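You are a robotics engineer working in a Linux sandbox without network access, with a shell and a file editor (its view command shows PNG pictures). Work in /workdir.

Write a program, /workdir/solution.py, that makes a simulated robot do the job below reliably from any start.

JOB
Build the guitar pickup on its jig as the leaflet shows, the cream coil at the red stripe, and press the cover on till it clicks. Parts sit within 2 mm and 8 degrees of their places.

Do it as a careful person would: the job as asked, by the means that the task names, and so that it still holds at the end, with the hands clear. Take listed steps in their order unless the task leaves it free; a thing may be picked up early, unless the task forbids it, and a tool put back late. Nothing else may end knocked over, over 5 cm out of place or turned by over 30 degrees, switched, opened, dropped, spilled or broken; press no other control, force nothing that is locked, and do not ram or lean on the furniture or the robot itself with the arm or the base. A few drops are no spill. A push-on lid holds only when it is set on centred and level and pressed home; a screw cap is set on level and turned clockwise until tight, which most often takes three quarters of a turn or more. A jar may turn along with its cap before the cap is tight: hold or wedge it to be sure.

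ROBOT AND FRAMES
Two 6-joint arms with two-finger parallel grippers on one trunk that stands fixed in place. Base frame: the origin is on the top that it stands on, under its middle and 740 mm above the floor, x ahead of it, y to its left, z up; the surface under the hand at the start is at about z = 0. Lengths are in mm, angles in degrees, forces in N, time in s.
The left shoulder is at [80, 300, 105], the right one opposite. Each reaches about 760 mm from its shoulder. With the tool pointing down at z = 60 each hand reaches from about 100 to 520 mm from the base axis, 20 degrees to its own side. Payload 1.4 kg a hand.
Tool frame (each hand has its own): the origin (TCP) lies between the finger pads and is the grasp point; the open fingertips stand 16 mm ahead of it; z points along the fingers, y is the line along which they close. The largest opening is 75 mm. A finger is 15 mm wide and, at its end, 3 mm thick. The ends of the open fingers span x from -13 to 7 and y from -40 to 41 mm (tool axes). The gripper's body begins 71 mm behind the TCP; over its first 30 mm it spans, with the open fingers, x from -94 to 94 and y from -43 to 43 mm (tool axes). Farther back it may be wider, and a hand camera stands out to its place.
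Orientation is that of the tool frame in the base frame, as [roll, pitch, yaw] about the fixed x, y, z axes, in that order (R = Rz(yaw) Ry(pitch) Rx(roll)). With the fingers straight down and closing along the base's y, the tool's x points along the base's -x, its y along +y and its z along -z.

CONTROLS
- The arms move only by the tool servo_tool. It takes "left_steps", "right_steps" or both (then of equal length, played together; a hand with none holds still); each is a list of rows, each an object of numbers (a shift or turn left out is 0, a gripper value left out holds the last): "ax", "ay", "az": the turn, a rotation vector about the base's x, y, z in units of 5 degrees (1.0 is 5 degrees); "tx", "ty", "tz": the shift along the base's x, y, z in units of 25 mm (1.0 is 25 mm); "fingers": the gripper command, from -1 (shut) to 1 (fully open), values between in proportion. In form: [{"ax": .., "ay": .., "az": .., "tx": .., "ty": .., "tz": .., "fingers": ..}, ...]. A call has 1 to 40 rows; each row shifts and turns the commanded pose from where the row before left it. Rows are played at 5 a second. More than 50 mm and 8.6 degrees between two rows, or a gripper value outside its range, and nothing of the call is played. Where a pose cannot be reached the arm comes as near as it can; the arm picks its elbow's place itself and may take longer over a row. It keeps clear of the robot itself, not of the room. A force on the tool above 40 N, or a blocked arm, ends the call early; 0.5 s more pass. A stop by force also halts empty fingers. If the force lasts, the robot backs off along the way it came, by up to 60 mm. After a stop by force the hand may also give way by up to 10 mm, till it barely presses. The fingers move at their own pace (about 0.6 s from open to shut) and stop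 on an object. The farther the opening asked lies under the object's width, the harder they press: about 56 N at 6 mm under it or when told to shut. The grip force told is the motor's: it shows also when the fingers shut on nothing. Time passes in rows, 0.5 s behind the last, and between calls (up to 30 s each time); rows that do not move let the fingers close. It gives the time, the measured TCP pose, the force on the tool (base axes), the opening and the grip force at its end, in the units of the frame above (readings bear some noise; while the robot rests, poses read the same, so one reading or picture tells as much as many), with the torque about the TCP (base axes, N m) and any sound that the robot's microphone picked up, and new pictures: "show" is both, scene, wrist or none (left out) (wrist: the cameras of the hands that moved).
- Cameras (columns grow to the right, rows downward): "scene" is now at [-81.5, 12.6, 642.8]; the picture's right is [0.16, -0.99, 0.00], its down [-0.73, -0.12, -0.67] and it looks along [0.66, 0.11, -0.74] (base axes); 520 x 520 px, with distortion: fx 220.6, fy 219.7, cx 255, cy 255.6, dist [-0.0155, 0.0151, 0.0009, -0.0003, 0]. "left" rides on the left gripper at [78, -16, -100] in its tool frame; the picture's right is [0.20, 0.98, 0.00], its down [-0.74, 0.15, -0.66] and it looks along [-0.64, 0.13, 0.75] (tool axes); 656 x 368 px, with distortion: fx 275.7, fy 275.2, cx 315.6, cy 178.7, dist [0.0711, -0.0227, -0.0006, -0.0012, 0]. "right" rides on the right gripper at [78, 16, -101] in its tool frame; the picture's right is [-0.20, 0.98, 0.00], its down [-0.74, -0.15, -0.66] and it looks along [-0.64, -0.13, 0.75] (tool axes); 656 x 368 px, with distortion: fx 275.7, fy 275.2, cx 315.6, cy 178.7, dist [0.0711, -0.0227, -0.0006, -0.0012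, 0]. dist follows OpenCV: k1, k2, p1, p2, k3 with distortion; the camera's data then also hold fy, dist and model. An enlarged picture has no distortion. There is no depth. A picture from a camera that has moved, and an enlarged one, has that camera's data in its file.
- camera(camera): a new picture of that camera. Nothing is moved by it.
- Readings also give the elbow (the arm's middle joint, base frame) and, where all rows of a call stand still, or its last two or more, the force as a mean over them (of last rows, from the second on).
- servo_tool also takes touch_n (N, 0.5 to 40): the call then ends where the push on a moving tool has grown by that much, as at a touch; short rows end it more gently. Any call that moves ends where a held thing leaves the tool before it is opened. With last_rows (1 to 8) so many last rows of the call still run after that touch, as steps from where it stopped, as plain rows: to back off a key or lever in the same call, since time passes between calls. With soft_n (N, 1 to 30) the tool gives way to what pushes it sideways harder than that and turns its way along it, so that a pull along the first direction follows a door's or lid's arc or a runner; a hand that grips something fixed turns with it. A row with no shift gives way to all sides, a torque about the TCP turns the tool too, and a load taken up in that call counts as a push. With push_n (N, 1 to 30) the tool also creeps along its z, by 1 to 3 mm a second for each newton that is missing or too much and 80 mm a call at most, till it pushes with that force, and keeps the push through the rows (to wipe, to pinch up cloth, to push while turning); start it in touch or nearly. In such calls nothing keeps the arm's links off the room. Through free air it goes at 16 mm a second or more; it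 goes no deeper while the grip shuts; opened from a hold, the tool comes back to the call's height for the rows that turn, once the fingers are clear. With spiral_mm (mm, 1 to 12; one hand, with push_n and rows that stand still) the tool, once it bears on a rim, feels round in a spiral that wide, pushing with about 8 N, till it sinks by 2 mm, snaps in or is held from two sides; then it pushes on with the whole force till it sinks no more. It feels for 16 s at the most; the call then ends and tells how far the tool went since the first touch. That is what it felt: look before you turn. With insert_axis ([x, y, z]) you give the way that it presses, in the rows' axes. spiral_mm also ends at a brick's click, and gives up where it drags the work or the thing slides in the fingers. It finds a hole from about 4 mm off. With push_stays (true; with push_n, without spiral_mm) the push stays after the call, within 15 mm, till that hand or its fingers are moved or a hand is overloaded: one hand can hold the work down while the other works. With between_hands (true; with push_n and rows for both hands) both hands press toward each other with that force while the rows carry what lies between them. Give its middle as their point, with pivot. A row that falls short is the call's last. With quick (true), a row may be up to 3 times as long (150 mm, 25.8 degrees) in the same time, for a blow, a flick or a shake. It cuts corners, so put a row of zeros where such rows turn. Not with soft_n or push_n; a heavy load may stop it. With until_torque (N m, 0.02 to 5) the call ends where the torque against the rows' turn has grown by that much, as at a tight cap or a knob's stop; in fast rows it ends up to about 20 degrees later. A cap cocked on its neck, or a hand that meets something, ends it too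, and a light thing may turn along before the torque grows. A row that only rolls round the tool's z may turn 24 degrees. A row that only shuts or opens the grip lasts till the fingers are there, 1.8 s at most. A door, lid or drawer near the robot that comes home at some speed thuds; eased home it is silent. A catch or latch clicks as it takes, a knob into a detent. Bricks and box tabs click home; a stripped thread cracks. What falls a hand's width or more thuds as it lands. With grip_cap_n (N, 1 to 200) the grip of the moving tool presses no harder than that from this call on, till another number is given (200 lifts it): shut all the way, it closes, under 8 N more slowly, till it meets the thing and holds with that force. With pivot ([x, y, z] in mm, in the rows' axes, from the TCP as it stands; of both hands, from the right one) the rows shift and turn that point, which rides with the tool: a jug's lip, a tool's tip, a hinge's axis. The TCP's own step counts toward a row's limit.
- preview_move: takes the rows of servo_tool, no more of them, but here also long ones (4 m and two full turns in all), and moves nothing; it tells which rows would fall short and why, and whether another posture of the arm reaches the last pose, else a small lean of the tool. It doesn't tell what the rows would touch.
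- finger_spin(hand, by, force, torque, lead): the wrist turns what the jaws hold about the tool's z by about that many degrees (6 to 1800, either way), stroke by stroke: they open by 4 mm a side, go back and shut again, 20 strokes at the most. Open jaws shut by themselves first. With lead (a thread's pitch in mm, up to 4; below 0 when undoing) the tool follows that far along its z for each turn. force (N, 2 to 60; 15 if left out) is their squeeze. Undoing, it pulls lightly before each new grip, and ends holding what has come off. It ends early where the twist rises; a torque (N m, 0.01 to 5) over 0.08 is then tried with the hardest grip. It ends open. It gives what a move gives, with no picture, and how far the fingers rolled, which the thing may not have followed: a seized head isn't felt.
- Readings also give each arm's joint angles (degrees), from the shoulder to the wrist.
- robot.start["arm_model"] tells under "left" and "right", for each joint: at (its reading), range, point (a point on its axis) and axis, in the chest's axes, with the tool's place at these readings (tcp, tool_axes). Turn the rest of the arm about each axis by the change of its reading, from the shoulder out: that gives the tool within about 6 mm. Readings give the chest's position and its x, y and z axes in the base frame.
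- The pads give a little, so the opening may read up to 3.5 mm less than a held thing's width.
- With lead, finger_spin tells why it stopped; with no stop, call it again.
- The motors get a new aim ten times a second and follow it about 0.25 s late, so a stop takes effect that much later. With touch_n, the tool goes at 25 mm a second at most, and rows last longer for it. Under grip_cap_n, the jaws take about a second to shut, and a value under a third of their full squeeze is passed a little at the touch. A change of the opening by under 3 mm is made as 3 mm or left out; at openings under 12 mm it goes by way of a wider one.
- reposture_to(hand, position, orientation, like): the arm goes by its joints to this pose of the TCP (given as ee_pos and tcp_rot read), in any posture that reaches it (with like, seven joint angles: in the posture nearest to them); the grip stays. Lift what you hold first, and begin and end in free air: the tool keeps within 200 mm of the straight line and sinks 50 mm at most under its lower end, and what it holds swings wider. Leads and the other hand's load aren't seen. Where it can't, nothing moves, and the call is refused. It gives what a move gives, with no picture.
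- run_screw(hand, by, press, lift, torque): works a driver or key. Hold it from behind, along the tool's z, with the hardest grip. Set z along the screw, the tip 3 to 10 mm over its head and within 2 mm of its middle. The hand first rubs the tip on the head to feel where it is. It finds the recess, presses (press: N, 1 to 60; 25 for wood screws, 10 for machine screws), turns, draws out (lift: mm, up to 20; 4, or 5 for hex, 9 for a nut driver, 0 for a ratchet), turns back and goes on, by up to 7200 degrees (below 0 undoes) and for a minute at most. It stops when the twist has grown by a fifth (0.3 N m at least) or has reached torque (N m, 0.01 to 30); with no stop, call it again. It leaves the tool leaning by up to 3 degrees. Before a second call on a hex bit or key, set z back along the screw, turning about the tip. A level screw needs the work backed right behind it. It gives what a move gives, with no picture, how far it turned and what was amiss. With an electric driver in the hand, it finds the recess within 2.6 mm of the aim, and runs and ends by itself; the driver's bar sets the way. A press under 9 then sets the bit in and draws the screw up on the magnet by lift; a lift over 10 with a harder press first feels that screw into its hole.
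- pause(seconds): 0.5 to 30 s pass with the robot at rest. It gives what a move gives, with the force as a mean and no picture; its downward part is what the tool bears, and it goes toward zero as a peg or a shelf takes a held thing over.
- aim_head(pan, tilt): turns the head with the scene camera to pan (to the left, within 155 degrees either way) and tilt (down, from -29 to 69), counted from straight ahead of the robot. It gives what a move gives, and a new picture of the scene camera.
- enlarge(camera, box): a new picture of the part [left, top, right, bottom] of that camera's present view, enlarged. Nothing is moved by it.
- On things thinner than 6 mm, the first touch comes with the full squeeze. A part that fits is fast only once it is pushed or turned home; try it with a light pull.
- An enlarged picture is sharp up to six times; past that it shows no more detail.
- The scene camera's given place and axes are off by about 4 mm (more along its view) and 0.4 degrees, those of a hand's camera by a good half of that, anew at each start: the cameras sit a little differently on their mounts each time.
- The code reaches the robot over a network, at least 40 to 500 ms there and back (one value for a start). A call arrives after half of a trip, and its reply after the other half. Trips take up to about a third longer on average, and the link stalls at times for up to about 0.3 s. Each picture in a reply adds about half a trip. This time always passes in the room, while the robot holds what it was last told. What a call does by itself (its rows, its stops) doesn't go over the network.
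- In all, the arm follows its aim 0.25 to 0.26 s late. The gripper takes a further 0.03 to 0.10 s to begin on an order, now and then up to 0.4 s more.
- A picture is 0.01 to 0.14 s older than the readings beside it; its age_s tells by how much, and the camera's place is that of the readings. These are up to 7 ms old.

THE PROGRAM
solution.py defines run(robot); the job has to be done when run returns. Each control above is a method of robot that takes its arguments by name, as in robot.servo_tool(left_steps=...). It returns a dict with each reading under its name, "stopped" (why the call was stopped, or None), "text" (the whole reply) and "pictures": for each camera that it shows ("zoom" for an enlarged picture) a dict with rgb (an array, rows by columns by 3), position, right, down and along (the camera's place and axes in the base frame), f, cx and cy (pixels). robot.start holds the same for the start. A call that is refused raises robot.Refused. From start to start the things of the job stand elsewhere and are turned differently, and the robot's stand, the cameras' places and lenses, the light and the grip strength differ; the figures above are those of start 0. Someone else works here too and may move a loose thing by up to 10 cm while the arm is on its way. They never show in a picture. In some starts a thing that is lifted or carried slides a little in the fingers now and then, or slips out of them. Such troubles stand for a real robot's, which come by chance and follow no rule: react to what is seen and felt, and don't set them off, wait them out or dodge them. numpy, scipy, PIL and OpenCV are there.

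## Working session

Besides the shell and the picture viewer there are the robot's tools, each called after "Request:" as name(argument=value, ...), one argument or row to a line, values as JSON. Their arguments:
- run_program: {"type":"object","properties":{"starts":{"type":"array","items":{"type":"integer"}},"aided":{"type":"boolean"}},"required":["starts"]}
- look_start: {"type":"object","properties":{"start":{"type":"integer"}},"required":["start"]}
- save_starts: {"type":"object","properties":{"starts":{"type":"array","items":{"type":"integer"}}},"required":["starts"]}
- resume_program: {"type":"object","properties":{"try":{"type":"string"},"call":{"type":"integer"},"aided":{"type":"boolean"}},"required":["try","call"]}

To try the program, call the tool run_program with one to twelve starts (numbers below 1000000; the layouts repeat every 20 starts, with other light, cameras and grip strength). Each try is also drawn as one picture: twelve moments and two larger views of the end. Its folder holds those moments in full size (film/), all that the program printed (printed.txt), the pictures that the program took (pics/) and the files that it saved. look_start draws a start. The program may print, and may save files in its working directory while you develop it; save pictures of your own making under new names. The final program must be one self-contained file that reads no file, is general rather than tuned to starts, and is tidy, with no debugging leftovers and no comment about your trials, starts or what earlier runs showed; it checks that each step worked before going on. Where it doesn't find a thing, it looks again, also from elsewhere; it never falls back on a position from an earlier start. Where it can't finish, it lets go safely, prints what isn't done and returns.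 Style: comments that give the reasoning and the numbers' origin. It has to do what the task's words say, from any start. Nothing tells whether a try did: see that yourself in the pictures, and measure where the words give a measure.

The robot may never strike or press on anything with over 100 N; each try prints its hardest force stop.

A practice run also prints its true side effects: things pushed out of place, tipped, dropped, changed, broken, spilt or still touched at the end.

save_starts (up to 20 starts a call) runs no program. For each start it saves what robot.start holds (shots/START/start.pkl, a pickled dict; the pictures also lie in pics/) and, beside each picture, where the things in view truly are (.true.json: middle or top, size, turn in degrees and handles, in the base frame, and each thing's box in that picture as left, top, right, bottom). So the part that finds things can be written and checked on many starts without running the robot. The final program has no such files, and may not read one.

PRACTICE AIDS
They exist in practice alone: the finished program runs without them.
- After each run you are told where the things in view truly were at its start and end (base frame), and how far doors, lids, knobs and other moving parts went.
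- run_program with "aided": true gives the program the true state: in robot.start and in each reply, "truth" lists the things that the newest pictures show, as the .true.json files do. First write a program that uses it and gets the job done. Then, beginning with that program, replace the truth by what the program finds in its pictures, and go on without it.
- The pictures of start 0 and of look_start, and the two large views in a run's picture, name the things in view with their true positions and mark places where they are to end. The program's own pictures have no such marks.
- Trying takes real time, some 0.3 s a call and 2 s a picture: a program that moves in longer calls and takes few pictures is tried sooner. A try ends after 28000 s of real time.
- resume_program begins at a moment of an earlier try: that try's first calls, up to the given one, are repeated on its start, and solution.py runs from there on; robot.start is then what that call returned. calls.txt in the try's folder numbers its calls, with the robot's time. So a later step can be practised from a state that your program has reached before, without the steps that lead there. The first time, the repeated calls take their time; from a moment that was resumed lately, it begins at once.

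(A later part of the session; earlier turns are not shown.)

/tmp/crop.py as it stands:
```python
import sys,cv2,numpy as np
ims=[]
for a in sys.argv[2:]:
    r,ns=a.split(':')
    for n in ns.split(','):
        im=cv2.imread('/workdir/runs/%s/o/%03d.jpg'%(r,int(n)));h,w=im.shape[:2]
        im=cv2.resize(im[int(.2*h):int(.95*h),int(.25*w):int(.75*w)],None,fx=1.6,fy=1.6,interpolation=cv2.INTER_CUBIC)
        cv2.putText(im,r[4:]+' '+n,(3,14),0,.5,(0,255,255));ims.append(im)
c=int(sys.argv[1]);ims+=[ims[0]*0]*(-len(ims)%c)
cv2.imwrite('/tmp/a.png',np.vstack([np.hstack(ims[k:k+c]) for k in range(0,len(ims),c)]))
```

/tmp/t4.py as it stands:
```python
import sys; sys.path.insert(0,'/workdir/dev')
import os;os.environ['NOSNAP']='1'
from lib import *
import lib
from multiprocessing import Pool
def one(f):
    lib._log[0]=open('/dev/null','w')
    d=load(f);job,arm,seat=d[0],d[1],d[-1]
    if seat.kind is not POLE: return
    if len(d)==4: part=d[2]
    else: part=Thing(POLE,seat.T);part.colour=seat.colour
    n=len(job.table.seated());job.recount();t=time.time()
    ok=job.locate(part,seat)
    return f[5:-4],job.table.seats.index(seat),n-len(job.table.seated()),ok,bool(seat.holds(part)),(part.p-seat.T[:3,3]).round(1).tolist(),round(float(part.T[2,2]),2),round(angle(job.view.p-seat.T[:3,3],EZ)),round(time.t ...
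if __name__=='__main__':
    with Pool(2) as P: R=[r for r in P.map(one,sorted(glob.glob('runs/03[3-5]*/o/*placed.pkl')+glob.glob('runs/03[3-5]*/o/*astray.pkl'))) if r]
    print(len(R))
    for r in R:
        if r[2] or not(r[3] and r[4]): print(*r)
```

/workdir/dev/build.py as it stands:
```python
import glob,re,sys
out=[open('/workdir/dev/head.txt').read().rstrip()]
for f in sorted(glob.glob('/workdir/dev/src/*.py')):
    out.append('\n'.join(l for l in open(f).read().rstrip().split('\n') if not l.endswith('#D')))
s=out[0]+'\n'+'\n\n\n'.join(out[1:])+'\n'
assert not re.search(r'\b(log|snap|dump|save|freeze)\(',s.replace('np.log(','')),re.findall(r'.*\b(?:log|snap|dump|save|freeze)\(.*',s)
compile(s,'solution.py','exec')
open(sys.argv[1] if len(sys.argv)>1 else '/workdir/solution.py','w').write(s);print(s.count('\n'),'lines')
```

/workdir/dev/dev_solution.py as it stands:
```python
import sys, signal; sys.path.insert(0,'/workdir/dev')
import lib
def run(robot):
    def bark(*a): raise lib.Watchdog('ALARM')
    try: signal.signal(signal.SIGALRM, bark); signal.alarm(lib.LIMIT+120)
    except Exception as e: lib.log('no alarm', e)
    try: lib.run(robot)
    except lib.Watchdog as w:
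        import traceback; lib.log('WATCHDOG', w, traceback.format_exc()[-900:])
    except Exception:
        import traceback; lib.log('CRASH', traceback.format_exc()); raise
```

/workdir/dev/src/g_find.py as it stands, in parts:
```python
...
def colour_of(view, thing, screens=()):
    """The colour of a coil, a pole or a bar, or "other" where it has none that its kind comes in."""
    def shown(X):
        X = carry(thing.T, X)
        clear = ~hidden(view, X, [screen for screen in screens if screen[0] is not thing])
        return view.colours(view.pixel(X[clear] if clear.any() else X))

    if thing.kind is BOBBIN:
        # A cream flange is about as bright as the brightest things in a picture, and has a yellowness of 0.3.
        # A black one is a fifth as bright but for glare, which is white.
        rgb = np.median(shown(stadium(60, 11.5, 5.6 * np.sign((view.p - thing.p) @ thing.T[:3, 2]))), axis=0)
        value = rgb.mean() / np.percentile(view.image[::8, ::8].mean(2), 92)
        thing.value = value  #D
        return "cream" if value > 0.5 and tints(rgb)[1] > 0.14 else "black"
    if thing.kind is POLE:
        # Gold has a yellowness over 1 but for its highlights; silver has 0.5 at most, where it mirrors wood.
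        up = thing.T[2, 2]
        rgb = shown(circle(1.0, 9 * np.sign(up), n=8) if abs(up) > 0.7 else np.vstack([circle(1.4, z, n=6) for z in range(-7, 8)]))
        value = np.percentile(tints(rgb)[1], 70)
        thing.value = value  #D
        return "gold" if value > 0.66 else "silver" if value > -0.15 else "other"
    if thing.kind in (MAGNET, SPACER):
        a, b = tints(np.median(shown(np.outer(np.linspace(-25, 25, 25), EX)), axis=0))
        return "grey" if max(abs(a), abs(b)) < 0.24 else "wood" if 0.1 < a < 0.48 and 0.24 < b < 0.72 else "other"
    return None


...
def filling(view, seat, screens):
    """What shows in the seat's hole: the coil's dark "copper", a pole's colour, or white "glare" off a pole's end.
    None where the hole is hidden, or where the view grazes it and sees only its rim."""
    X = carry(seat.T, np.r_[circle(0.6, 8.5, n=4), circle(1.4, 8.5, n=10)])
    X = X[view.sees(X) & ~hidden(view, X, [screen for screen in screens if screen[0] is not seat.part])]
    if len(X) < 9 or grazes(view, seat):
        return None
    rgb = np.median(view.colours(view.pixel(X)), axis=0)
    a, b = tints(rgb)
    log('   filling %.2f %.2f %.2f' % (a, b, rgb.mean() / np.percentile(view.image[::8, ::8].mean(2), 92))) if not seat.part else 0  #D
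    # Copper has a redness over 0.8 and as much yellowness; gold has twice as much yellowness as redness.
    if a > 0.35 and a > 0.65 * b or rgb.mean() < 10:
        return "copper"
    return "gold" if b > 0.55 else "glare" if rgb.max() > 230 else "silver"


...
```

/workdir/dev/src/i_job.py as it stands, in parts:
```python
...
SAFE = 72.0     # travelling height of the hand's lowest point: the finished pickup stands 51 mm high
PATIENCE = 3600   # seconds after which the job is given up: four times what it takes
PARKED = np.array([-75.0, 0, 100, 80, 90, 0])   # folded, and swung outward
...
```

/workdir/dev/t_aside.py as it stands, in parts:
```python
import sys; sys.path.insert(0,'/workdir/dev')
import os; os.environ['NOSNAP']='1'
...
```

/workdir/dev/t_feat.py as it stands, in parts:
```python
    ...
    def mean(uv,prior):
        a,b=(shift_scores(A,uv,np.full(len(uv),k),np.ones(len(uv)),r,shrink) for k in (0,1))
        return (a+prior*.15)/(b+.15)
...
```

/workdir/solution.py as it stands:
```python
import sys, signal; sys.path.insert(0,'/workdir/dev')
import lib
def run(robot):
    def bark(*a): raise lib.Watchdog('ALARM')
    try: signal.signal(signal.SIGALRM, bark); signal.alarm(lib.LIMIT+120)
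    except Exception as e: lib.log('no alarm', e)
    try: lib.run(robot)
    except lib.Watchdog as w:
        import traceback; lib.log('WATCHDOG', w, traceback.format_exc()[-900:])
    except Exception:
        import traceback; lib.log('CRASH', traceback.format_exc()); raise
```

```bash
cd /workdir; grep -ah "filling" runs/036_*/log.txt | awk '{printf "%s %s %s | ", $2,$3,$4}' | fold -w 220; echo; awk '/== 3 spacer try 0/,/== 3 spacer try 1/' runs/036_start37/log.txt | grep -av "nudge\|bias " | cut -c1-190 | head -80
```

```text
0.17 0.19 0.54 | 0.17 0.20 0.56 | 0.17 0.20 0.57 | 0.17 0.19 0.58 | 0.16 0.19 0.59 | 0.17 0.19 0.60 | 0.44 1.60 0.27 | 0.47 1.59 0.38 | 0.43 1.58 0.27 | 0.44 1.59 0.27 | 0.36 1.24 0.39 | 0.11 0.13 0.68 | 0.15 0.17 0.59 |
 0.15 0.17 0.61 | 0.14 0.17 0.61 | 0.10 0.11 0.79 | 0.16 0.17 0.72 | 0.42 1.48 0.31 | 0.42 1.49 0.34 | 0.42 1.52 0.32 | 0.42 1.56 0.36 | 0.42 1.47 0.31 | 0.01 0.02 1.26 | 0.10 0.14 0.62 | 0.10 0.15 0.56 | 0.09 0.14 0.57 
| 0.09 0.14 0.60 | 0.10 0.16 0.69 | 0.37 1.51 0.29 | 0.37 1.53 0.29 | 0.36 1.50 0.29 | -0.02 0.03 1.40 | 0.38 1.42 0.58 | -0.02 0.04 1.38 | 0.11 0.13 0.57 | 0.11 0.13 0.59 | 0.12 0.13 0.64 | 0.11 0.14 0.60 | 0.11 0.13 0.
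60 | 0.07 0.07 0.66 | 0.39 1.43 0.42 | 0.37 1.44 0.32 | 0.38 1.48 0.31 | 0.38 1.43 0.29 | 0.37 1.41 0.32 | 0.01 0.07 1.42 | 0.09 0.13 0.54 | 0.08 0.12 0.56 | 0.08 0.11 0.56 | 0.11 0.15 0.69 | 0.11 0.15 0.69 | 0.09 0.13 0
.62 | 0.36 1.41 0.30 | 0.36 1.49 0.30 | 0.35 1.41 0.30 | 0.37 1.46 0.30 | 0.00 0.01 1.30 | 0.36 1.44 0.32 | 
== 3 spacer try 0 call 101 t 144.9 cpu 22
grip spacer [252.51  91.44  22.93] [0. 0. 1.] True left cost 0.0 4.0 11.0 tool [ 1.  0.  0.  0. -0. -1.]
      snap 42
      snap 43
  found spacer [-0.34 -2.27  0.05  0.04 -0.04  0.05] 0.62
   error [ 2.1  -1.49  0.25 -0.85 -0.64] h 55.9 miss 2.88
   error [ 0.71  0.26  0.67 -0.4  -0.32] h 6.8 miss 0.86
   error [ 0.51  0.14  0.65 -0.46 -0.35] h 12.5 miss 0.61
      snap 44
   error [-0.07  0.15  0.64 -0.32 -0.22] h 12.3 miss 0.29
      snap 45
   error [-0.15 -0.04  0.66 -0.31 -0.2 ] h 0.6 miss 0.12
  closed 2.9 4.0
      snap 46
  link [ 0.03 -0.06  0.46 -0.1   1.    0.15] 0.63
   held [ 0.03  0.01  0.01 -0.07 -0.26  0.19] 0.77 64
      snap 47
   error [0.6  0.16 0.78 0.01 0.65] h 40.2 miss 1.73
   error [0.13 0.19 0.71 0.48 0.02] h 16.4 miss 0.66
   held [ 0.01 -0.04  0.01 -0.14  0.02  0.04] 0.72 64
      snap 48
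   error [-0.02 -0.18  0.36  0.55 -0.03] h 16.6 miss 0.51
   error [-0.28 -0.4   0.32  0.54 -0.08] h 13.4 miss 1.23
   held [ 0.01 -0.03  0.01 -0.09 -0.04 -0.01] 0.68 64
      snap 49
   error [-0.01 -0.17  0.37  0.5  -0.06] h 13.4 miss 0.48
   held [ 0.   -0.01 -0.   -0.09 -0.04 -0.1 ] 0.73 64
      snap 50
   error [-0.01 -0.26  0.09  0.42 -0.2 ] h 1.3 miss 0.43
NOT IN
   error [-0.4  -0.1   0.37  0.53 -0.27] h 11.3 miss 1.09
   error [-0.37  0.08  0.36  0.56 -0.27] h 12.8 miss 0.99
   held [ 0.01 -0.04  0.01 -0.13  0.02  0.07] 0.65 64
      snap 51
   error [-0.09 -0.05  0.25  0.53  0.01] h 12.7 miss 0.45
   held [ 0.01 -0.01  0.   -0.08 -0.07 -0.05] 0.67 61
      snap 52
   error [-0.06 -0.22 -0.03  0.34 -0.11] h 1.2 miss 0.34
NOT IN
   error [-0.72  0.5   0.21  0.46 -0.17] h 11.7 miss 2.22
   held [ 0.01 -0.02  0.   -0.11  0.03  0.02] 0.68 64
      snap 53
   error [-0.2   0.11  0.09  0.48 -0.05] h 11.2 miss 0.59
   error [-0.67 -0.06  0.08  0.44 -0.03] h 14.4 miss 1.69
   held [ 0.01 -0.03  0.   -0.1  -0.01  0.01] 0.72 64
      snap 54
   error [-0.37  0.4   0.19  0.45 -0.08] h 14.6 miss 1.37
   error [ 0.12  0.02  0.05  0.44 -0.04] h 14.6 miss 0.34
   held [ 0.01 -0.03  0.01 -0.13  0.02  0.01] 0.69 64
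      snap 55
   error [-0.13 -0.17  0.08  0.52 -0.06] h 14.7 miss 0.55
   held [ 0.01 -0.02  0.   -0.11 -0.06 -0.04] 0.67 61
      snap 56
   error [-0.08 -0.32 -0.14  0.3  -0.17] h 1.1 miss 0.34
NOT IN
   error [-0.04  0.2   0.14  0.45 -0.15] h 16.5 miss 0.55
   error [-0.42 -0.47  0.04  0.42 -0.24] h 12.9 miss 1.60
   held [ 0.   -0.02  0.   -0.13  0.07  0.05] 0.67 64
      snap 57
   error [-0.19 -0.16 -0.05  0.43  0.01] h 12.7 miss 0.62
   held [ 0.   -0.01 -0.   -0.07 -0.   -0.04] 0.67 61
      snap 58
   error [-0.08 -0.38 -0.22  0.24 -0.09] h 1.1 miss 0.39
NOT IN
TROUBLE the part does not go in call 143 
== 3 spacer try 1 call 143 t 205.2 cpu 25
```

```bash
cd /workdir; cat dev/src/e_things.py | sed -n 1,121p; sed -n 1,147p dev/src/h_table.py
```

```text
# ---------------------------------------------------------------- kinds of things

HALF_TURNS = [at(), at(yaw=180)]
FLIP = pose(turn([180, 0, 0]))
ANY_SIDE_UP = HALF_TURNS + [T @ FLIP for T in HALF_TURNS]
UPRIGHT, SIDEWAYS, OVERTURNED = [(0, 0, 0)], [(90, 0, 0), (-90, 0, 0)], [(180, 0, 0)]
PROPPED = [(17, 0, 0), (-17, 0, 0), (0, 17, 0), (0, -17, 0)]   # with one side or end on a board's edge


def rests(*groups, step=6, span=180):
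    """For each group, the orientations of a thing that is tipped by one of its turns and then faces any way."""
    return [[turn(yaw * EZ) @ turn(face) for face in faces for yaw in range(0, span, step)] for faces in groups]


class Kind:
    """What is the same for all things of a kind.

    rests are the orientations that it is looked for in, and alike the turns that leave it looking the
    same. box is the part that the fingers may take (sizes, and the height of its top), grips are the
    axes that they may close along with a cost for each, and depths how far down they go, the best first."""

    def __init__(self, shape, rests, alike=(np.eye(4),), box=None, grips=(), depths=(), colours=(None,)):
        self.shape, self.rests, self.alike, self.grips, self.depths = shape, rests, alike, grips, depths
        self.colours = colours
        if box:
            self.half = np.array(box[:3]) / 2
            self.middle = (box[3] - self.half[2]) * EZ


def bar(length, width, height, depths, colour):
    return Kind(Shape(1.0).block(length, width, -height / 2, height / 2), rests(UPRIGHT, SIDEWAYS[:1], PROPPED[2:]),
                ANY_SIDE_UP, (length, width, height, height / 2), ((1, 0), (0, 3), (2, 0.5)), depths, [colour])


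JIG, COIL_BOARD, POLE_BOARD = (Kind(shape, rests(UPRIGHT, span=360))
                               for shape in (jig_shape(), coil_board_shape(), pole_board_shape()))
BASEPLATE = Kind(baseplate_shape(), rests(UPRIGHT, PROPPED, OVERTURNED), HALF_TURNS,
                 (68, 36, 6.8, 1.9), ((1, 0), (0, 4)), (9, 6.5, 4.5))
MAGNET = bar(58, 12.3, 5.85, (4.0, 3.0), "grey")
SPACER = bar(56, 4, 5.85, (3.2, 2.6), "wood")
BOBBIN = Kind(bobbin_shape(), rests(UPRIGHT, PROPPED, SIDEWAYS[:1]), ANY_SIDE_UP,
              (66.7, 17.3, 11.04, 5.52), ((0, 0), (1, 0.5), (2, 0.5)), (14.5, 10.3, 8, 5), ("cream", "black"))
COVER = Kind(cover_shape(), rests(UPRIGHT, PROPPED, SIDEWAYS + OVERTURNED), HALF_TURNS,
             (71, 39, 19.54, 9.77), ((1, 0), (2, 0.5), (0, 6)), (10, 6.5, 4))
POLE = Kind(pole_shape(), [[np.eye(3)]] + rests(SIDEWAYS[:1], step=12) + rests([(27, 0, 0)], step=30, span=360),
            [at(yaw=yaw) @ T for yaw in range(0, 360, 15) for T in (at(), FLIP)],
            (4.76, 4.76, 18, 9), ((1, 0), (2, 2)), (6, 8, 4.2), ("silver", "gold"))


class Thing(Body):
    """A thing on the table. cov is how well its pose is known, sure how certainly it is there at all, and
    checked whether a hand's camera has seen it. A steady one serves as a landmark."""

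    def __init__(self, kind, T, steady=False):
        super().__init__(T, kind.shape)
        self.kind, self.steady, self.colour, self.sure, self.checked = kind, steady, None, 1.0, False
        self.cov, self.share = spread(2.5, 0.7, 3, 0.4), 0.0


class Seat:
    """Where a part belongs: at link on its parent.

    The part waits hover mm over its seat, clear of its neighbours, till its way down is true within
    play mm at the height aim, where it first has to fit. Below the height caught it is sure to have
    entered. drops are the heights over the seat at which it may be let go, each with a cost."""

    def __init__(self, name, kind, colour, parent, link, hover=0, aim=0, play=0, caught=0, drops=((0, 0),)):
        self.name, self.kind, self.colour, self.parent, self.link = name, kind, colour, parent, link
        self.hover, self.aim, self.play, self.caught, self.drops = hover, aim, play, caught, drops
        self.part, self.tries, self.searches = None, 0, 0

    @property
    def T(self):
        return self.parent.part.T @ self.link

    def supports(self):
        """The parts under this seat."""
        return [seat.part for seat in (self.parent, self.parent.parent) if seat and not seat.part.steady]

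    def goals(self):
        return [(raised(self.T, drop), cost) for drop, cost in self.drops]

    def error(self, part):
        """How far the part is from sitting here: (mm, degrees)."""
        poses = [part.T @ T for T in part.kind.alike]
        tilt = min(angle(T[:3, 2], self.T[:3, 2]) if part.kind is POLE else norm(offset(T, self.T)[3:]) for T in poses)
        return norm(part.p - self.T[:3, 3]), tilt

    def takes(self, part):
        """Only a close look tells the colour of a doubtful sighting."""
        return part.kind is self.kind and (self.colour in (None, part.colour) or part.sure < LIKELY and not part.checked)

    def holds(self, part):
        """The task allows 2 mm and 8 degrees; the rest is left for the error of the measurement."""
        return np.all(np.less(self.error(part), (1.4, 5)))


MOUTH = 16.9   # how far a hole's mouth lies over the foot of the pole that stands in it


def seats_on(jig):
    """The seats in the leaflet's order. Each play is about half of what the lead-ins catch."""
    root = Seat("jig", JIG, None, None, at())
    root.part = jig
    # The plate rests on the jig's block; its legs meet the block 9.6 mm above that, its ears the pins at 5.7.
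    plate = Seat("baseplate", BASEPLATE, None, root, at(z=33.2), 13, 5.5, 0.65, 3.5)
    # The bars pass the brass pins (10.75 mm high) and are caught by studs (2.1 mm high).
    seats = [plate, Seat("magnet", MAGNET, "grey", plate, at(z=2.93), 13, 1.5, 0.6, 1.4)]
    # Only the studs' side of a spacer's slot (12.25 to 16.85) has a lead-in, so the aim leans that way.
    seats += [Seat("spacer", SPACER, "wood", plate, at(y=14.2 * k, z=2.93), 13, 1.7, 0.4, 1.0) for k in SIGNS]
    # The pins' points stand 4.5 mm over the underside of a seated coil. The way down bends toward the
    # robot, so the near coil goes first; the black one is then whichever coil is left.
    coils = [Seat(name, BOBBIN, colour, plate, at(y=y, z=11.8), 13.6, 3.6, 0.5, 2.6)
             for name, colour, y in (("cream coil", "cream", -9), ("black coil", None, 9))]
    seats += coils
    # Once a pole is in, it slides down.
    for metal, coil in zip(POLE.colours, coils):
        seats += [Seat(metal + " pole", POLE, metal, coil, at(x=x, z=-2.4), MOUTH + 4.1, MOUTH - 0.9, 0.38, MOUTH - 1,
                       ((12, 0), (13.7, 1.5))) for x in HOLES]
    # The cover's rim comes to lie on the coils; its foot passes them from 18.7 mm up, the plate's rim from 3.7.
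    return seats + [Seat("cover", COVER, None, plate, at(z=8.8), 23, 17, 0.45, 5.0)]
# ---------------------------------------------------------------- what is known of the table

# The coil board's blocks hold the baseplate, the magnet and the spacers at these places on it.
HOLDERS = {BASEPLATE: [at(-40, 45, 28.8)], MAGNET: [at(45, 45, 23)], SPACER: [at(45, -5, 23), at(45, -50, 23)]}


class Table:
    """The fixtures, the seats, the loose parts, and the walls and the clutter that are not to be touched.
    empty has the sightings that a closer look has not confirmed."""

    def __init__(self):
        self.fixtures, self.seats, self.loose, self.walls, self.empty = [], [], [], [], []
        self.clutter = Relief()

    def seated(self):
        return [seat.part for seat in self.seats if seat.part]

    def things(self):
        return self.fixtures + self.seated() + [part for part in self.loose if part.sure > LIKELY]

    def resting(self, but=()):
        return [thing for thing in self.things() if thing.carrier is None and thing not in but]

    def bodies(self):
        """All that stands in a hand's way."""
        return self.resting() + self.walls + [self.clutter]

    def neighbours(self, part):
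        """The loose parts within 12 mm of this one, the nearest first."""
        gaps = {other: other.gap(part.skin()).min() for other in self.loose if other is not part and other.sure > LIKELY}
        return sorted((other for other in gaps if gaps[other] < 12), key=gaps.get)

    def strike(self, part):
        self.loose.remove(part)
        self.empty.append(part.p)

    def board_of(self, kind):
        return self.fixtures[1 if kind in (POLE, COVER) else 2]

    def map(self, wide, top, lacking=None):
        """Takes all anew from the scene camera's pictures. Parts are sought round their boards, and all over
        the table where some are not found or are known to be lacking. Tells whether the jig and the boards were found."""
        found = find_fixtures(top, self.fixtures, self.seated())
        if found is None:
            return False
        if not self.fixtures:
            self.fixtures, self.seats = found, seats_on(found[0])
        for old, new in zip(self.fixtures, found):
            if norm(new.corners() - old.corners()).max() > 1.5:
                shift = new.T @ inv(old.T)
                log('FIXTURE MOVED', offset(new.T, old.T))  #D
                for thing in [old] + self.seated() * (old.kind is JIG):
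                    thing.T = shift @ thing.T
        leaflets = find_leaflet(wide)
        self.walls = leaflets + robot_bases()
        top.foreign |= grown(top.cover(self.walls + robot_parts()), 3)
        self.clutter = find_clutter(top, self.fixtures, leaflets)
        before, self.loose = self.loose, []
        for kind in (BASEPLATE, MAGNET, SPACER, BOBBIN, COVER, POLE):
            most = sum(seat.kind is kind and not seat.part for seat in self.seats)
            if not most:
                continue
            board = self.board_of(kind)
            expected = [part.T for part in before if part.kind is kind] + [board.T @ T for T in HOLDERS.get(kind, ())]
            extra = 2 * (kind is POLE) + 2 * (kind is lacking)
            for rings in (3,) if kind is lacking else (1, 3):
                parts = detect(top, kind, cells_round(board.p, rings), 55, self.resting(), most + extra, self.clutter, (), expected)
                if kind is POLE or sum(part.sure > CLEAR for part in parts) >= most:
                    break
            for part in parts[:most] if kind is not POLE else ():
                part.sure = max(part.sure, LIKELY + 0.01)   # a big part is in the way even if poorly seen
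            self.loose += [part for part in parts if part.sure > 0.7 or all(norm(part.p - p) > 4 for p in self.empty)]
        log('MAP', ' '.join('%s%s%.2f' % (nm(p)[:2], (p.colour or ' ')[0], p.sure) for p in self.loose))  #D
        snap(top, self.things()[3:], ())  #D
        return True

    def candidates(self, seat):
        """The loose parts that may be for this seat: the likely ones or else the doubtful, the surest first.
        Far from both its board and the jig, a sighting counts less."""
        def merit(part):
            away = min(norm(part.p - fixture.p) for fixture in (self.fixtures[0], self.board_of(part.kind)))
            return part.sure + part.checked + (part.colour == seat.colour) - max(0, away - 150) / 200

        parts = sorted((part for part in self.loose if part.sure > DOUBTFUL and seat.takes(part)), key=merit)[::-1]
        return [part for part in parts if part.sure > LIKELY] or parts

    def open_seats(self, name):
        return [seat for seat in self.seats if seat.name == name and not seat.part]

    def intruders(self):
        """The loose parts that lie on the pickup or against it, the highest first."""
        back = inv(self.fixtures[0].T)
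        parts = [part for part in self.loose if part.sure > LIKELY and
                 np.all(np.abs(carry(back, part.skin()) - 50 * EZ) < (45, 24, 27), axis=1).any()]
        return sorted(parts, key=lambda part: -part.p[2])

    def accept(self, part, seat):
        """Counts the part as seated if it sits in this seat or in one like it; tells whether it does."""
        for like in self.open_seats(seat.name):
            if like.takes(part) and like.holds(part):
                self.loose.remove(part)
                part.cov, like.part = spread(0.4, 0.2, 0.5, 0.1), part
                if part.kind is POLE:
                    part.T = like.T
                return True
        return False

    def revise(self, view, kind, place, reach, blind):
        """Searches a hand's picture for things of that kind round the place. Each one found takes over from
        the nearest one known; gives those that were found."""
        old = [part for part in self.loose if part.kind is kind and norm((part.p - place)[:2]) < reach + kind.shape.radius]
        seen = []
        for new in detect(view, kind, [place], reach, self.resting(old), 4 if kind is POLE else max(1, len(old)),
                          self.clutter, blind, [part.T for part in old]):
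            near = [part for part in old if part not in seen and norm((part.p - new.p)[:2]) < 6 + kind.shape.radius]
            # Two sightings at one place vouch for each other.
            vouched = any(part.sure > LIKELY and (kind is not POLE or norm(part.p - new.p) < 6) for part in near)
            if new.sure > ((LIKELY, DOUBTFUL) if kind is POLE else (CLEAR, LIKELY))[vouched]:
                part = min(near, key=lambda part: norm(part.p - new.p)) if near else new
                # Of the poses that look the same, the one nearest to the old keeps a chosen grip valid.
                part.T = min((new.T @ T for T in kind.alike), key=lambda T: norm(offset(T, part.T)[3:]))
                part.sure, part.cov, part.checked = max(new.sure, LIKELY + 0.01), new.cov, True
                if kind is not BOBBIN or abs(part.T[2, 2]) > 0.7:   # a coil on its side hardly shows its flanges
                    part.colour = new.colour
                self.loose += [part] * (part is new)
                seen.append(part)
        return seen

    def spare_places(self, part):
        """Poses, with costs, on free and level ground near the jig in which the part lies more as its seat
        needs it. It may be let go tipped by 0.7 of the angle at which it would balance, and then drops flat."""
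        heights = np.maximum(Relief(self.resting([part]) + self.walls).heights, self.clutter.heights)
        r, jig, spots = int(part.shape.radius + 20), self.fixtures[0], []
        grid = np.array(list(itertools.product(range(150, 400, 10), range(-330, 331, 10))))
        for p in grid[np.argsort(norm(grid - jig.p[:2] + [80, 0]))]:
            i, j = p - NEAR_CORNER
            ground = heights[i - r:i + r, j - r:j + r]
            if len(spots) < 3 and np.ptp(ground) < 0.5 and ground.max() < 14 and all(norm(p - s[:2]) > 60 for s in spots):
                spots.append(np.r_[p, ground.max()])
        present = levelled(part.T[:3, :3])
        most = min(42, 0.7 * np.degrees(np.arctan2(*part.kind.half[1:])))
        faces = [(90, 0), (0, 2)] if part.kind is POLE else \
            [(0, 0)] + [(k * tip, cost) for tip, cost in ((most / 2, 0.5), (most, 1.2), (90, 8)) for k in SIGNS]
        turns = [(turn([0, 0, heading(jig.T[:3, 0]) + yaw]) @ turn([tip, 0, 0]), cost + abs(yaw) / 90)
                 for tip, cost in faces for yaw in (0, 45, -45, 90)] + [(present, 11)]
        return sorted(((pose(R, spot + (0.3 - (part.shape.corners @ R[2]).min()) * EZ), cost + 0.5 * k)
                       for k, spot in enumerate(spots) for R, cost in turns), key=lambda goal: goal[1])
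```

```bash
cd /workdir; cat > /tmp/sp.py <<'E'
import glob,re
for name in ('spacer','magnet'):
  ok=[];no=[]
  for f in sorted(glob.glob('/workdir/runs/03[1-6]_*/log.txt')):
    cur=None;last=None
    for l in open(f,errors='ignore'):
        if l.startswith('=='): cur=l.split()[2]
        if cur!=name: continue
        m=re.search(r'error .* h (-?[\d.]+) miss',l)
        if m: last=float(m.group(1))
        if l.startswith('NOT IN'): no.append((last,f.split('/')[3][1:]))
        if 'PLACED' in l and last is not None: ok.append(last); last=None
  print(name,'ok',sorted(ok)); print('no',no)
E
python3 /tmp/sp.py; python3 /tmp/crop.py 3 036_start37:50,52,56 2>&1 | tail -1
```

```text
spacer ok [-1.2, -0.9, -0.7, -0.6, -0.6, -0.6, -0.6, -0.6, -0.5, -0.5, -0.5, -0.5, -0.5, -0.5, -0.5, -0.4, -0.4, -0.4, -0.4, -0.4, -0.4, -0.4, -0.4, -0.4, -0.4, -0.3, -0.3, -0.3, -0.3, -0.3, -0.3, -0.3, -0.3, -0.3, -0.3, -0.2, -0.2, -0.2, -0.2, -0.2, -0.2, -0.2, -0.2, -0.2, -0.1, -0.1, -0.1, -0.1, -0.1, -0.1, -0.0, 0.0, -0.0, 0.0, -0.0, 0.0, 0.1, 0.1, 0.1, 0.1, 0.1, 0.1, 0.1, 0.2, 0.2, 0.2, 0.3, 0.4, 0.6, 0.7, 0.7, 0.7, 0.9, 10.9, 11.5, 12.4, 12.6]
no [(1.1, '31_start16'), (1.2, '31_start16'), (2.5, '31_start16'), (1.2, '31_start16'), (1.6, '35_start18'), (5.5, '36_start26'), (5.1, '36_start26'), (4.9, '36_start26'), (5.9, '36_start26'), (5.9, '36_start26'), (5.8, '36_start26'), (5.8, '36_start26'), (5.9, '36_start26'), (1.8, '36_start26'), (1.3, '36_start37'), (1.2, '36_start37'), (1.1, '36_start37'), (1.1, '36_start37')]
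magnet ok [-1.4, -0.7, -0.5, -0.5, -0.5, -0.5, -0.5, -0.4, -0.4, -0.4, -0.4, -0.4, -0.4, -0.4, -0.4, -0.3, -0.3, -0.3, -0.2, -0.2, -0.2, -0.2, -0.2, -0.2, -0.1, -0.1, -0.1, -0.0, -0.0, 0.1, 0.1, 0.1, 0.1, 0.2, 1.1, 1.1]
no [(2.1, '32_start16'), (2.1, '32_start16'), (2.3, '32_start16'), (1.6, '35_start11')]
```

View /tmp/a.png

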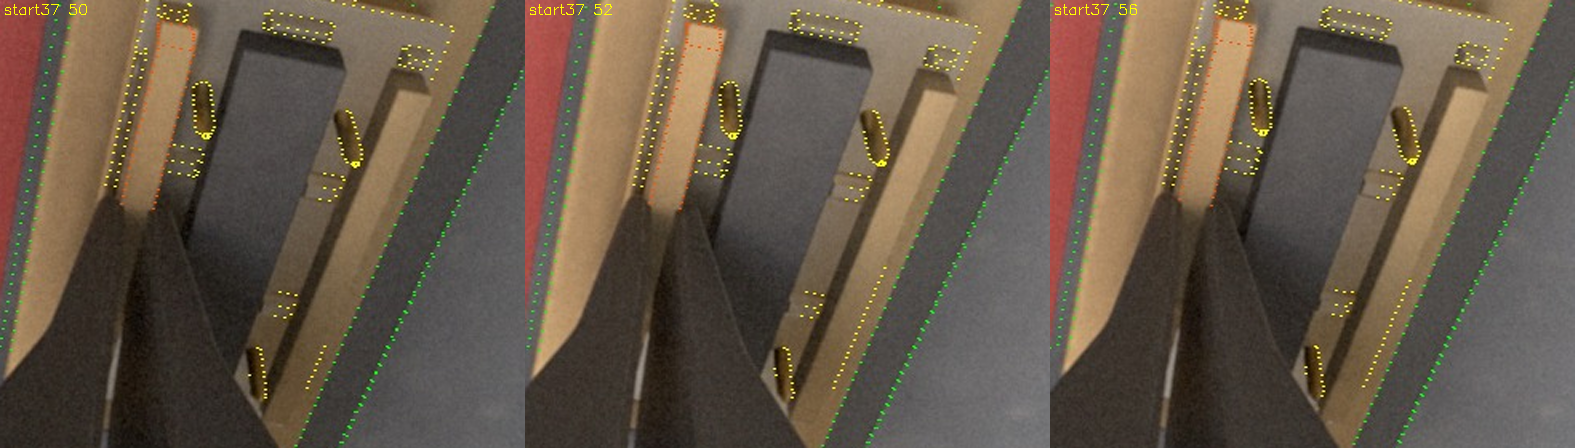

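```bash
cd /workdir; cat > /tmp/e.py <<'E'
import sys; sys.path.insert(0,'/workdir/dev'); from ed import *
sub('g_find','''        value = rgb.mean() / np.percentile(view.image[::8, ::8].mean(2), 92)
''','''        value = view.brightness(rgb)
''')
sub('g_find','''(a, b, rgb.mean() / np.percentile(view.image[::8, ::8].mean(2), 92))) if''','''(a, b, view.brightness(rgb))) if''')
sub('g_find','''    return "gold" if b > 0.55 else "glare" if rgb.max() > 230 else "silver"''','''    return "gold" if b > 0.55 else "glare" if rgb.max() > 230 or view.brightness(rgb) > 1.1 else "silver"''')
sub('i_job','PATIENCE = 3600   # seconds after which the job is given up: four times what it takes','PATIENCE = 2700   # seconds after which the job is given up: three times what it takes')
E
python3 /tmp/e.py; grep -n "def colours" -A12 dev/src/c_view.py; grep -n "LIMIT" dev/lib.py
```

```text
59:    def colours(self, uv, image=None):
60-        uv = np.asarray(uv, np.float32)
61-        flat = uv.reshape(-1, 2)
62-        pad = np.zeros((-len(flat) % 512, 2), np.float32)
63-        out = cv2.remap(self.image if image is None else image, np.r_[flat, pad].reshape(-1, 512, 2), None,
64-                        cv2.INTER_LINEAR, borderMode=cv2.BORDER_REPLICATE)
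65-        return out.reshape(len(flat) + len(pad), -1)[:len(flat)].reshape(uv.shape[:-1] + (-1,))
66-
67-    def cover(self, bodies, shrink=1):
68-        """Which pixels these bodies take up."""
69-        mask = np.zeros(np.round(self.size[::-1] / shrink).astype(int), np.uint8)
70-        for body in bodies:
71-            for _, _, corners in body.shape.solids:
45:LIMIT=2600
51:            if s.n>1800 or time.time()-s.t0>LIMIT: raise Watchdog('WATCHDOG %d calls %d s'%(s.n,time.time()-s.t0))
```

```bash
cd /workdir; cat > /tmp/e.py <<'E'
import sys; sys.path.insert(0,'/workdir/dev'); from ed import *
sub('c_view','''    def cover(self, bodies, shrink=1):''','''    def brightness(self, rgb):
        """How bright this colour is, as a share of the picture's bright parts."""
        return rgb.mean() / np.percentile(self.image[::8, ::8].mean(2), 92)

    def cover(self, bodies, shrink=1):''')
E
python3 /tmp/e.py; sed -i 's/^LIMIT=2600/LIMIT=3000/' dev/lib.py; cp dev/dev_solution.py solution.py; cd dev; python3 -c "
from lib import *
print('ok')"; python3 build.py /tmp/built.py; timeout 200 python3 /tmp/t4.py 2>&1 | tail -3
```

```text
ok
2490 lines
0
```

Request:
run_program(
  starts=[51,46,30,36,41,20],
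)

```text
start 51: the program ran to its end; ended at 1352 s after 795 calls; force stops 0; side effects: none; picture: runs/037_start51/film.png
truly, at the start (base frame, mm): pickup baseplate middle [353.0, 223.0, 29.0], turned -83.0 degrees; bar magnet middle [363.0, 139.0, 23.0], turned -83.0 degrees; maple spacer middle [313.0, 133.0, 23.0], turned -83.0 degrees; maple spacer middle [269.0, 128.0, 23.0], turned -83.0 degrees; cream coil bobbin middle [257.0, 276.0, 15.0], turned 106.0 degrees; black coil bobbin middle [302.0, 279.0, 16.0], turned 98.0 degrees; silver pole piece middle [393.0, -189.0, 9.0], turned -73.0 degrees; silver pole piece middle [363.0, -329.0, 9.0], turned -38.0 degrees; gold pole piece middle [400.0, -287.0, 2.0], turned -90.0 degrees; gold pole piece middle [400.0, -263.0, 2.0], turned -90.0 degrees; open pickup cover middle [353.0, -225.0, 22.0], turned -90.0 degrees; red mini plug middle [374.0, 312.0, 5.0], turned 90.0 degrees; red mini plug middle [374.0, 348.0, 5.0], turned 90.0 degrees; red harness lead middle [449.0, 330.0, 2.0]; blue mini plug middle [374.0, -352.0, 5.0], turned 90.0 degrees; red mini plug middle [374.0, 382.0, 5.0], turned 90.0 degrees
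truly, at the end (base frame, mm): pickup baseplate middle [300.0, -20.0, 33.0], turned -90.0 degrees; cream coil bobbin middle [291.0, -21.0, 45.0], turned 90.0 degrees; black coil bobbin middle [309.0, -21.0, 45.0], turned 91.0 degrees; silver pole piece middle [291.0, -5.0, 42.0], turned 169.0 degrees; silver pole piece middle [291.0, -16.0, 42.0], turned 119.0 degrees; silver pole piece middle [291.0, -46.0, 42.0], turned -29.0 degrees; silver pole piece middle [291.0, 4.0, 42.0], turned 125.0 degrees; silver pole piece middle [291.0, -36.0, 42.0], turned 96.0 degrees; silver pole piece middle [291.0, -26.0, 42.0], turned -176.0 degrees; gold pole piece middle [309.0, 4.0, 42.0], turned -111.0 degrees; gold pole piece middle [309.0, -5.0, 42.0], turned -110.0 degrees; gold pole piece middle [309.0, -26.0, 42.0], turned -9.0 degrees; gold pole piece middle [309.0, -35.0, 42.0], turned 134.0 degrees; gold pole piece middle [309.0, -45.0, 42.0], turned 163.0 degrees; gold pole piece middle [309.0, -15.0, 42.0], turned -59.0 degrees; open pickup cover middle [300.0, -20.0, 42.0], turned -90.0 degrees
The pickup is built.

start 46: the program ran to its end; ended at 1385 s after 805 calls; force stops 0; side effects: none; picture: runs/037_start46/film.png
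truly, at the start (base frame, mm): pickup baseplate middle [350.0, 125.0, 29.0], turned -90.0 degrees; bar magnet middle [350.0, 40.0, 23.0], turned -90.0 degrees; maple spacer middle [300.0, 40.0, 23.0], turned -90.0 degrees; maple spacer middle [255.0, 40.0, 23.0], turned -90.0 degrees; cream coil bobbin middle [204.0, 115.0, 6.0], turned -72.0 degrees; black coil bobbin middle [297.0, 125.0, 18.0], turned -90.0 degrees; silver pole piece middle [397.0, -365.0, 9.0], turned 5.0 degrees; silver pole piece middle [394.0, -233.0, 9.0], turned -163.0 degrees; silver pole piece middle [378.0, -264.0, 21.0], turned -61.0 degrees; silver pole piece middle [364.0, -220.0, 2.0], turned 0.0 degrees; silver pole piece middle [309.0, -400.0, 21.0], turned 13.0 degrees; gold pole piece middle [322.0, -424.0, 9.0], turned 62.0 degrees; gold pole piece middle [345.0, -381.0, 21.0], turned -141.0 degrees; open pickup cover middle [334.0, -314.0, 22.0], turned 76.0 degrees; red mini plug middle [374.0, 282.0, 5.0], turned 90.0 degrees; red mini plug middle [374.0, 318.0, 5.0], turned 90.0 degrees
truly, at the end (base frame, mm): pickup baseplate middle [300.0, -120.0, 33.0], turned -90.0 degrees; cream coil bobbin middle [291.0, -121.0, 45.0], turned 90.0 degrees; black coil bobbin middle [309.0, -121.0, 45.0], turned -90.0 degrees; silver pole piece middle [291.0, -96.0, 42.0], turned -65.0 degrees; silver pole piece middle [291.0, -126.0, 42.0], turned 70.0 degrees; silver pole piece middle [291.0, -106.0, 42.0], turned -121.0 degrees; silver pole piece middle [291.0, -136.0, 42.0], turned -36.0 degrees; silver pole piece middle [291.0, -146.0, 42.0], turned 159.0 degrees; silver pole piece middle [291.0, -115.0, 42.0], turned 75.0 degrees; gold pole piece middle [309.0, -106.0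, 42.0], turned 166.0 degrees; gold pole piece middle [309.0, -116.0, 42.0], turned 148.0 degrees; gold pole piece middle [309.0, -126.0, 42.0], turned -107.0 degrees; gold pole piece middle [309.0, -136.0, 42.0], turned 118.0 degrees; gold pole piece middle [309.0, -146.0, 42.0], turned -165.0 degrees; gold pole piece middle [309.0, -96.0, 42.0], turned -82.0 degrees; open pickup cover middle [300.0, -120.0, 42.0], turned 90.0 degrees
Trouble: the part does not go in.
Trouble: the arm has not followed.
Trouble: the part is no longer there.
The pickup is built.

start 30: the program ran to its end; ended at 980 s after 741 calls; force stops 0; side effects: none; picture: runs/037_start30/film.png
truly, at the start (base frame, mm): pickup baseplate middle [350.0, 129.0, 29.0], turned -90.0 degrees; bar magnet middle [350.0, 44.0, 23.0], turned -90.0 degrees; maple spacer middle [300.0, 44.0, 23.0], turned -90.0 degrees; maple spacer middle [255.0, 44.0, 23.0], turned -90.0 degrees; cream coil bobbin middle [236.0, 187.0, 17.0], turned 119.0 degrees; black coil bobbin middle [410.0, 76.0, 9.0], turned 98.0 degrees; silver pole piece middle [334.0, -392.0, 21.0], turned 11.0 degrees; silver pole piece middle [389.0, -429.0, 9.0], turned -151.0 degrees; gold pole piece middle [336.0, -361.0, 21.0], turned -7.0 degrees; open pickup cover middle [385.0, -343.0, 22.0], turned -73.0 degrees; red mini plug middle [374.0, 282.0, 5.0], turned 90.0 degrees; red mini plug middle [374.0, 318.0, 5.0], turned 90.0 degrees; red mini plug middle [374.0, 248.0, 5.0], turned 90.0 degrees; red harness lead middle [449.0, 300.0, 2.0]; red mini plug middle [374.0, 352.0, 5.0], turned 90.0 degrees; red harness lead middle [449.0, 230.0, 2.0]
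truly, at the end (base frame, mm): pickup baseplate middle [300.0, -120.0, 33.0], turned -90.0 degrees; cream coil bobbin middle [291.0, -121.0, 45.0], turned 90.0 degrees; black coil bobbin middle [309.0, -121.0, 45.0], turned 90.0 degrees; silver pole piece middle [291.0, -125.0, 42.0], turned -30.0 degrees; silver pole piece middle [291.0, -95.0, 42.0], turned 64.0 degrees; silver pole piece middle [291.0, -115.0, 42.0], turned -28.0 degrees; silver pole piece middle [291.0, -145.0, 42.0], turned -140.0 degrees; silver pole piece middle [292.0, -136.0, 42.0], turned -77.0 degrees; silver pole piece middle [291.0, -106.0, 42.0], turned -130.0 degrees; gold pole piece middle [309.0, -146.0, 42.0], turned 107.0 degrees; gold pole piece middle [309.0, -116.0, 42.0], turned -38.0 degrees; gold pole piece middle [309.0, -126.0, 42.0], turned 165.0 degrees; gold pole piece middle [309.0, -136.0, 42.0], turned -135.0 degrees; gold pole piece middle [309.0, -105.0, 42.0], turned 55.0 degrees; gold pole piece middle [309.0, -95.0, 42.0], turned 19.0 degrees; open pickup cover middle [300.0, -120.0, 42.0], turned 90.0 degrees
Trouble: the fingers do not come down round the part.
The pickup is built.

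start 36: the program ran to its end; ended at 1366 s after 788 calls; force stops 0; side effects: none; picture: runs/037_start36/film.png
truly, at the start (base frame, mm): pickup baseplate middle [312.0, 172.0, 29.0], turned -94.0 degrees; bar magnet middle [306.0, 87.0, 23.0], turned -94.0 degrees; maple spacer middle [256.0, 91.0, 23.0], turned -94.0 degrees; maple spacer middle [211.0, 95.0, 23.0], turned -94.0 degrees; cream coil bobbin middle [218.0, 179.0, 18.0], turned -94.0 degrees; black coil bobbin middle [167.0, 193.0, 9.0], turned -79.0 degrees; open pickup cover middle [330.0, -369.0, 21.0], turned 133.0 degrees; red harness lead middle [399.0, 280.0, 2.0]; red harness lead middle [399.0, 350.0, 2.0]; red mini plug middle [324.0, 298.0, 5.0], turned 90.0 degrees; red mini plug middle [324.0, 262.0, 5.0], turned 90.0 degrees; red mini plug middle [324.0, 332.0, 5.0], turned 90.0 degrees; red mini plug middle [324.0, 368.0, 5.0], turned 90.0 degrees; red harness lead middle [399.0, 420.0, 2.0]; red mini plug middle [324.0, 402.0, 5.0], turned 90.0 degrees; blue harness lead middle [399.0, -420.0, 2.0]
truly, at the end (base frame, mm): pickup baseplate middle [250.0, -71.0, 33.0], turned -90.0 degrees; bar magnet middle [251.0, -70.0, 36.0], turned -90.0 degrees; cream coil bobbin middle [241.0, -71.0, 45.0], turned -90.0 degrees; black coil bobbin middle [259.0, -71.0, 45.0], turned 90.0 degrees; silver pole piece middle [241.0, -85.0, 42.0], turned -26.0 degrees; silver pole piece middle [241.0, -75.0, 42.0], turned 158.0 degrees; silver pole piece middle [241.0, -46.0, 42.0], turned 86.0 degrees; silver pole piece middle [241.0, -95.0, 42.0], turned -151.0 degrees; silver pole piece middle [241.0, -56.0, 42.0], turned -30.0 degrees; silver pole piece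 middle [241.0, -66.0, 42.0], turned -16.0 degrees; gold pole piece middle [259.0, -66.0, 42.0], turned 104.0 degrees; gold pole piece middle [259.0, -76.0, 42.0], turned -12.0 degrees; gold pole piece middle [259.0, -96.0, 42.0], turned 148.0 degrees; gold pole piece middle [259.0, -56.0, 42.0], turned -2.0 degrees; gold pole piece middle [259.0, -86.0, 42.0], turned 113.0 degrees; gold pole piece middle [259.0, -46.0, 42.0], turned -74.0 degrees
Trouble: the arm has not followed.
Trouble: the hand does not come over the part.
Trouble: the hand does not come over the part.
Trouble: the arm has not followed.
The pickup is built.

start 41: the program ran to its end; ended at 1544 s after 829 calls; force stops 0; side effects: hb silver is still touched; picture: runs/037_start41/film.png
truly, at the start (base frame, mm): pickup baseplate middle [350.0, 225.0, 29.0], turned -90.0 degrees; bar magnet middle [350.0, 140.0, 23.0], turned -90.0 degrees; maple spacer middle [300.0, 140.0, 23.0], turned -90.0 degrees; maple spacer middle [255.0, 140.0, 23.0], turned -90.0 degrees; cream coil bobbin middle [222.0, 152.0, 18.0], turned 107.0 degrees; black coil bobbin middle [404.0, 96.0, 14.0], turned -169.0 degrees; silver pole piece middle [360.0, -323.0, 9.0], turned -135.0 degrees; silver pole piece middle [401.0, -144.0, 9.0], turned -148.0 degrees; gold pole piece middle [388.0, -294.0, 21.0], turned 80.0 degrees; open pickup cover middle [400.0, -217.0, 20.0], turned 40.0 degrees; red mini plug middle [374.0, 312.0, 5.0], turned 90.0 degrees; red mini plug middle [374.0, 348.0, 5.0], turned 90.0 degrees; red harness lead middle [449.0, 330.0, 2.0]; blue mini plug middle [374.0, -352.0, 5.0], turned 90.0 degrees; red mini plug middle [374.0, 382.0, 5.0], turned 90.0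 degrees; blue harness lead middle [449.0, -370.0, 2.0]
truly, at the end (base frame, mm): pickup baseplate middle [300.0, -20.0, 33.0], turned -90.0 degrees; maple spacer middle [285.0, -21.0, 36.0], turned -90.0 degrees; cream coil bobbin middle [290.0, -21.0, 45.0], turned 90.0 degrees; black coil bobbin middle [308.0, -20.0, 45.0], turned -90.0 degrees; silver pole piece middle [290.0, 4.0, 42.0], turned -142.0 degrees; silver pole piece middle [289.0, -7.0, 60.0], turned -120.0 degrees; silver pole piece middle [290.0, -6.0, 42.0], turned -36.0 degrees; gold pole piece middle [317.0, -120.0, 9.0], turned -116.0 degrees; open pickup cover middle [400.0, -217.0, 20.0], turned 40.0 degrees; pickup jig middle [300.0, -20.0, 16.0], turned -90.0 degrees; coil parts board middle [305.0, 185.0, 14.0], turned -90.0 degrees; pole piece board middle [305.0, -225.0, 10.0], turned -90.0 degrees; pickup leaflet middle [571.0, -35.0, 133.0], turned -88.0 degrees; yellow mini plug middle [374.0, 522.0, 5.0], turned 90.0 degrees; red mini plug middle [374.0, 488.0, 5.0], turned 90.0 degrees; yellow mini plug middle [374.0, 558.0, 5.0], turned 90.0 degrees
Trouble: the part is not to be seen in its place.
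Trouble: the part is not to be seen in its place.
Trouble: the part does not go in.
Trouble: the part does not go in.
Trouble: the part does not go in.
Trouble: the part does not go in.
Trouble: the part does not go in.

start 20: the program ran to its end; ended at 985 s after 647 calls; force stops 0; side effects: none; picture: runs/037_start20/film.png
truly, at the start (base frame, mm): pickup baseplate middle [350.0, 325.0, 29.0], turned -90.0 degrees; bar magnet middle [350.0, 240.0, 23.0], turned -90.0 degrees; maple spacer middle [300.0, 240.0, 23.0], turned -90.0 degrees; maple spacer middle [255.0, 240.0, 23.0], turned -90.0 degrees; cream coil bobbin middle [230.0, 359.0, 18.0], turned -18.0 degrees; black coil bobbin middle [400.0, 349.0, 6.0], turned -90.0 degrees; gold pole piece middle [397.0, -208.0, 9.0], turned -20.0 degrees; open pickup cover middle [374.0, -106.0, 22.0], turned -91.0 degrees; blue mini plug middle [374.0, -288.0, 5.0], turned 90.0 degrees; blue mini plug middle [374.0, -322.0, 5.0], turned 90.0 degrees; blue mini plug middle [374.0, -252.0, 5.0], turned 90.0 degrees; blue harness lead middle [449.0, -270.0, 2.0]; blue mini plug middle [374.0, -358.0, 5.0], turned 90.0 degrees; blue harness lead middle [449.0, -340.0, 2.0]; coil parts board middle [305.0, 285.0, 14.0], turned -90.0 degrees; blue mini plug middle [374.0, -392.0, 5.0], turned 90.0 degrees
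truly, at the end (base frame, mm): pickup baseplate middle [300.0, 80.0, 33.0], turned 90.0 degrees; bar magnet middle [300.0, 81.0, 36.0], turned -90.0 degrees; cream coil bobbin middle [291.0, 80.0, 45.0], turned -90.0 degrees; black coil bobbin middle [309.0, 80.0, 45.0], turned -90.0 degrees; silver pole piece middle [291.0, 105.0, 42.0], turned 5.0 degrees; silver pole piece middle [291.0, 85.0, 42.0], turned -133.0 degrees; silver pole piece middle [291.0, 95.0, 42.0], turned -140.0 degrees; silver pole piece middle [291.0, 65.0, 42.0], turned 63.0 degrees; silver pole piece middle [291.0, 75.0, 42.0], turned -11.0 degrees; silver pole piece middle [291.0, 55.0, 42.0], turned -129.0 degrees; gold pole piece middle [309.0, 105.0, 42.0], turned 58.0 degrees; gold pole piece middle [309.0, 65.0, 42.0], turned 0.0 degrees; gold pole piece middle [309.0, 75.0, 42.0], turned 87.0 degrees; gold pole piece middle [309.0, 85.0, 42.0], turned -136.0 degrees; gold pole piece middle [309.0, 95.0, 42.0], turned 104.0 degrees; gold pole piece middle [309.0, 55.0, 42.0], turned -73.0 degrees
The pickup is built.
```

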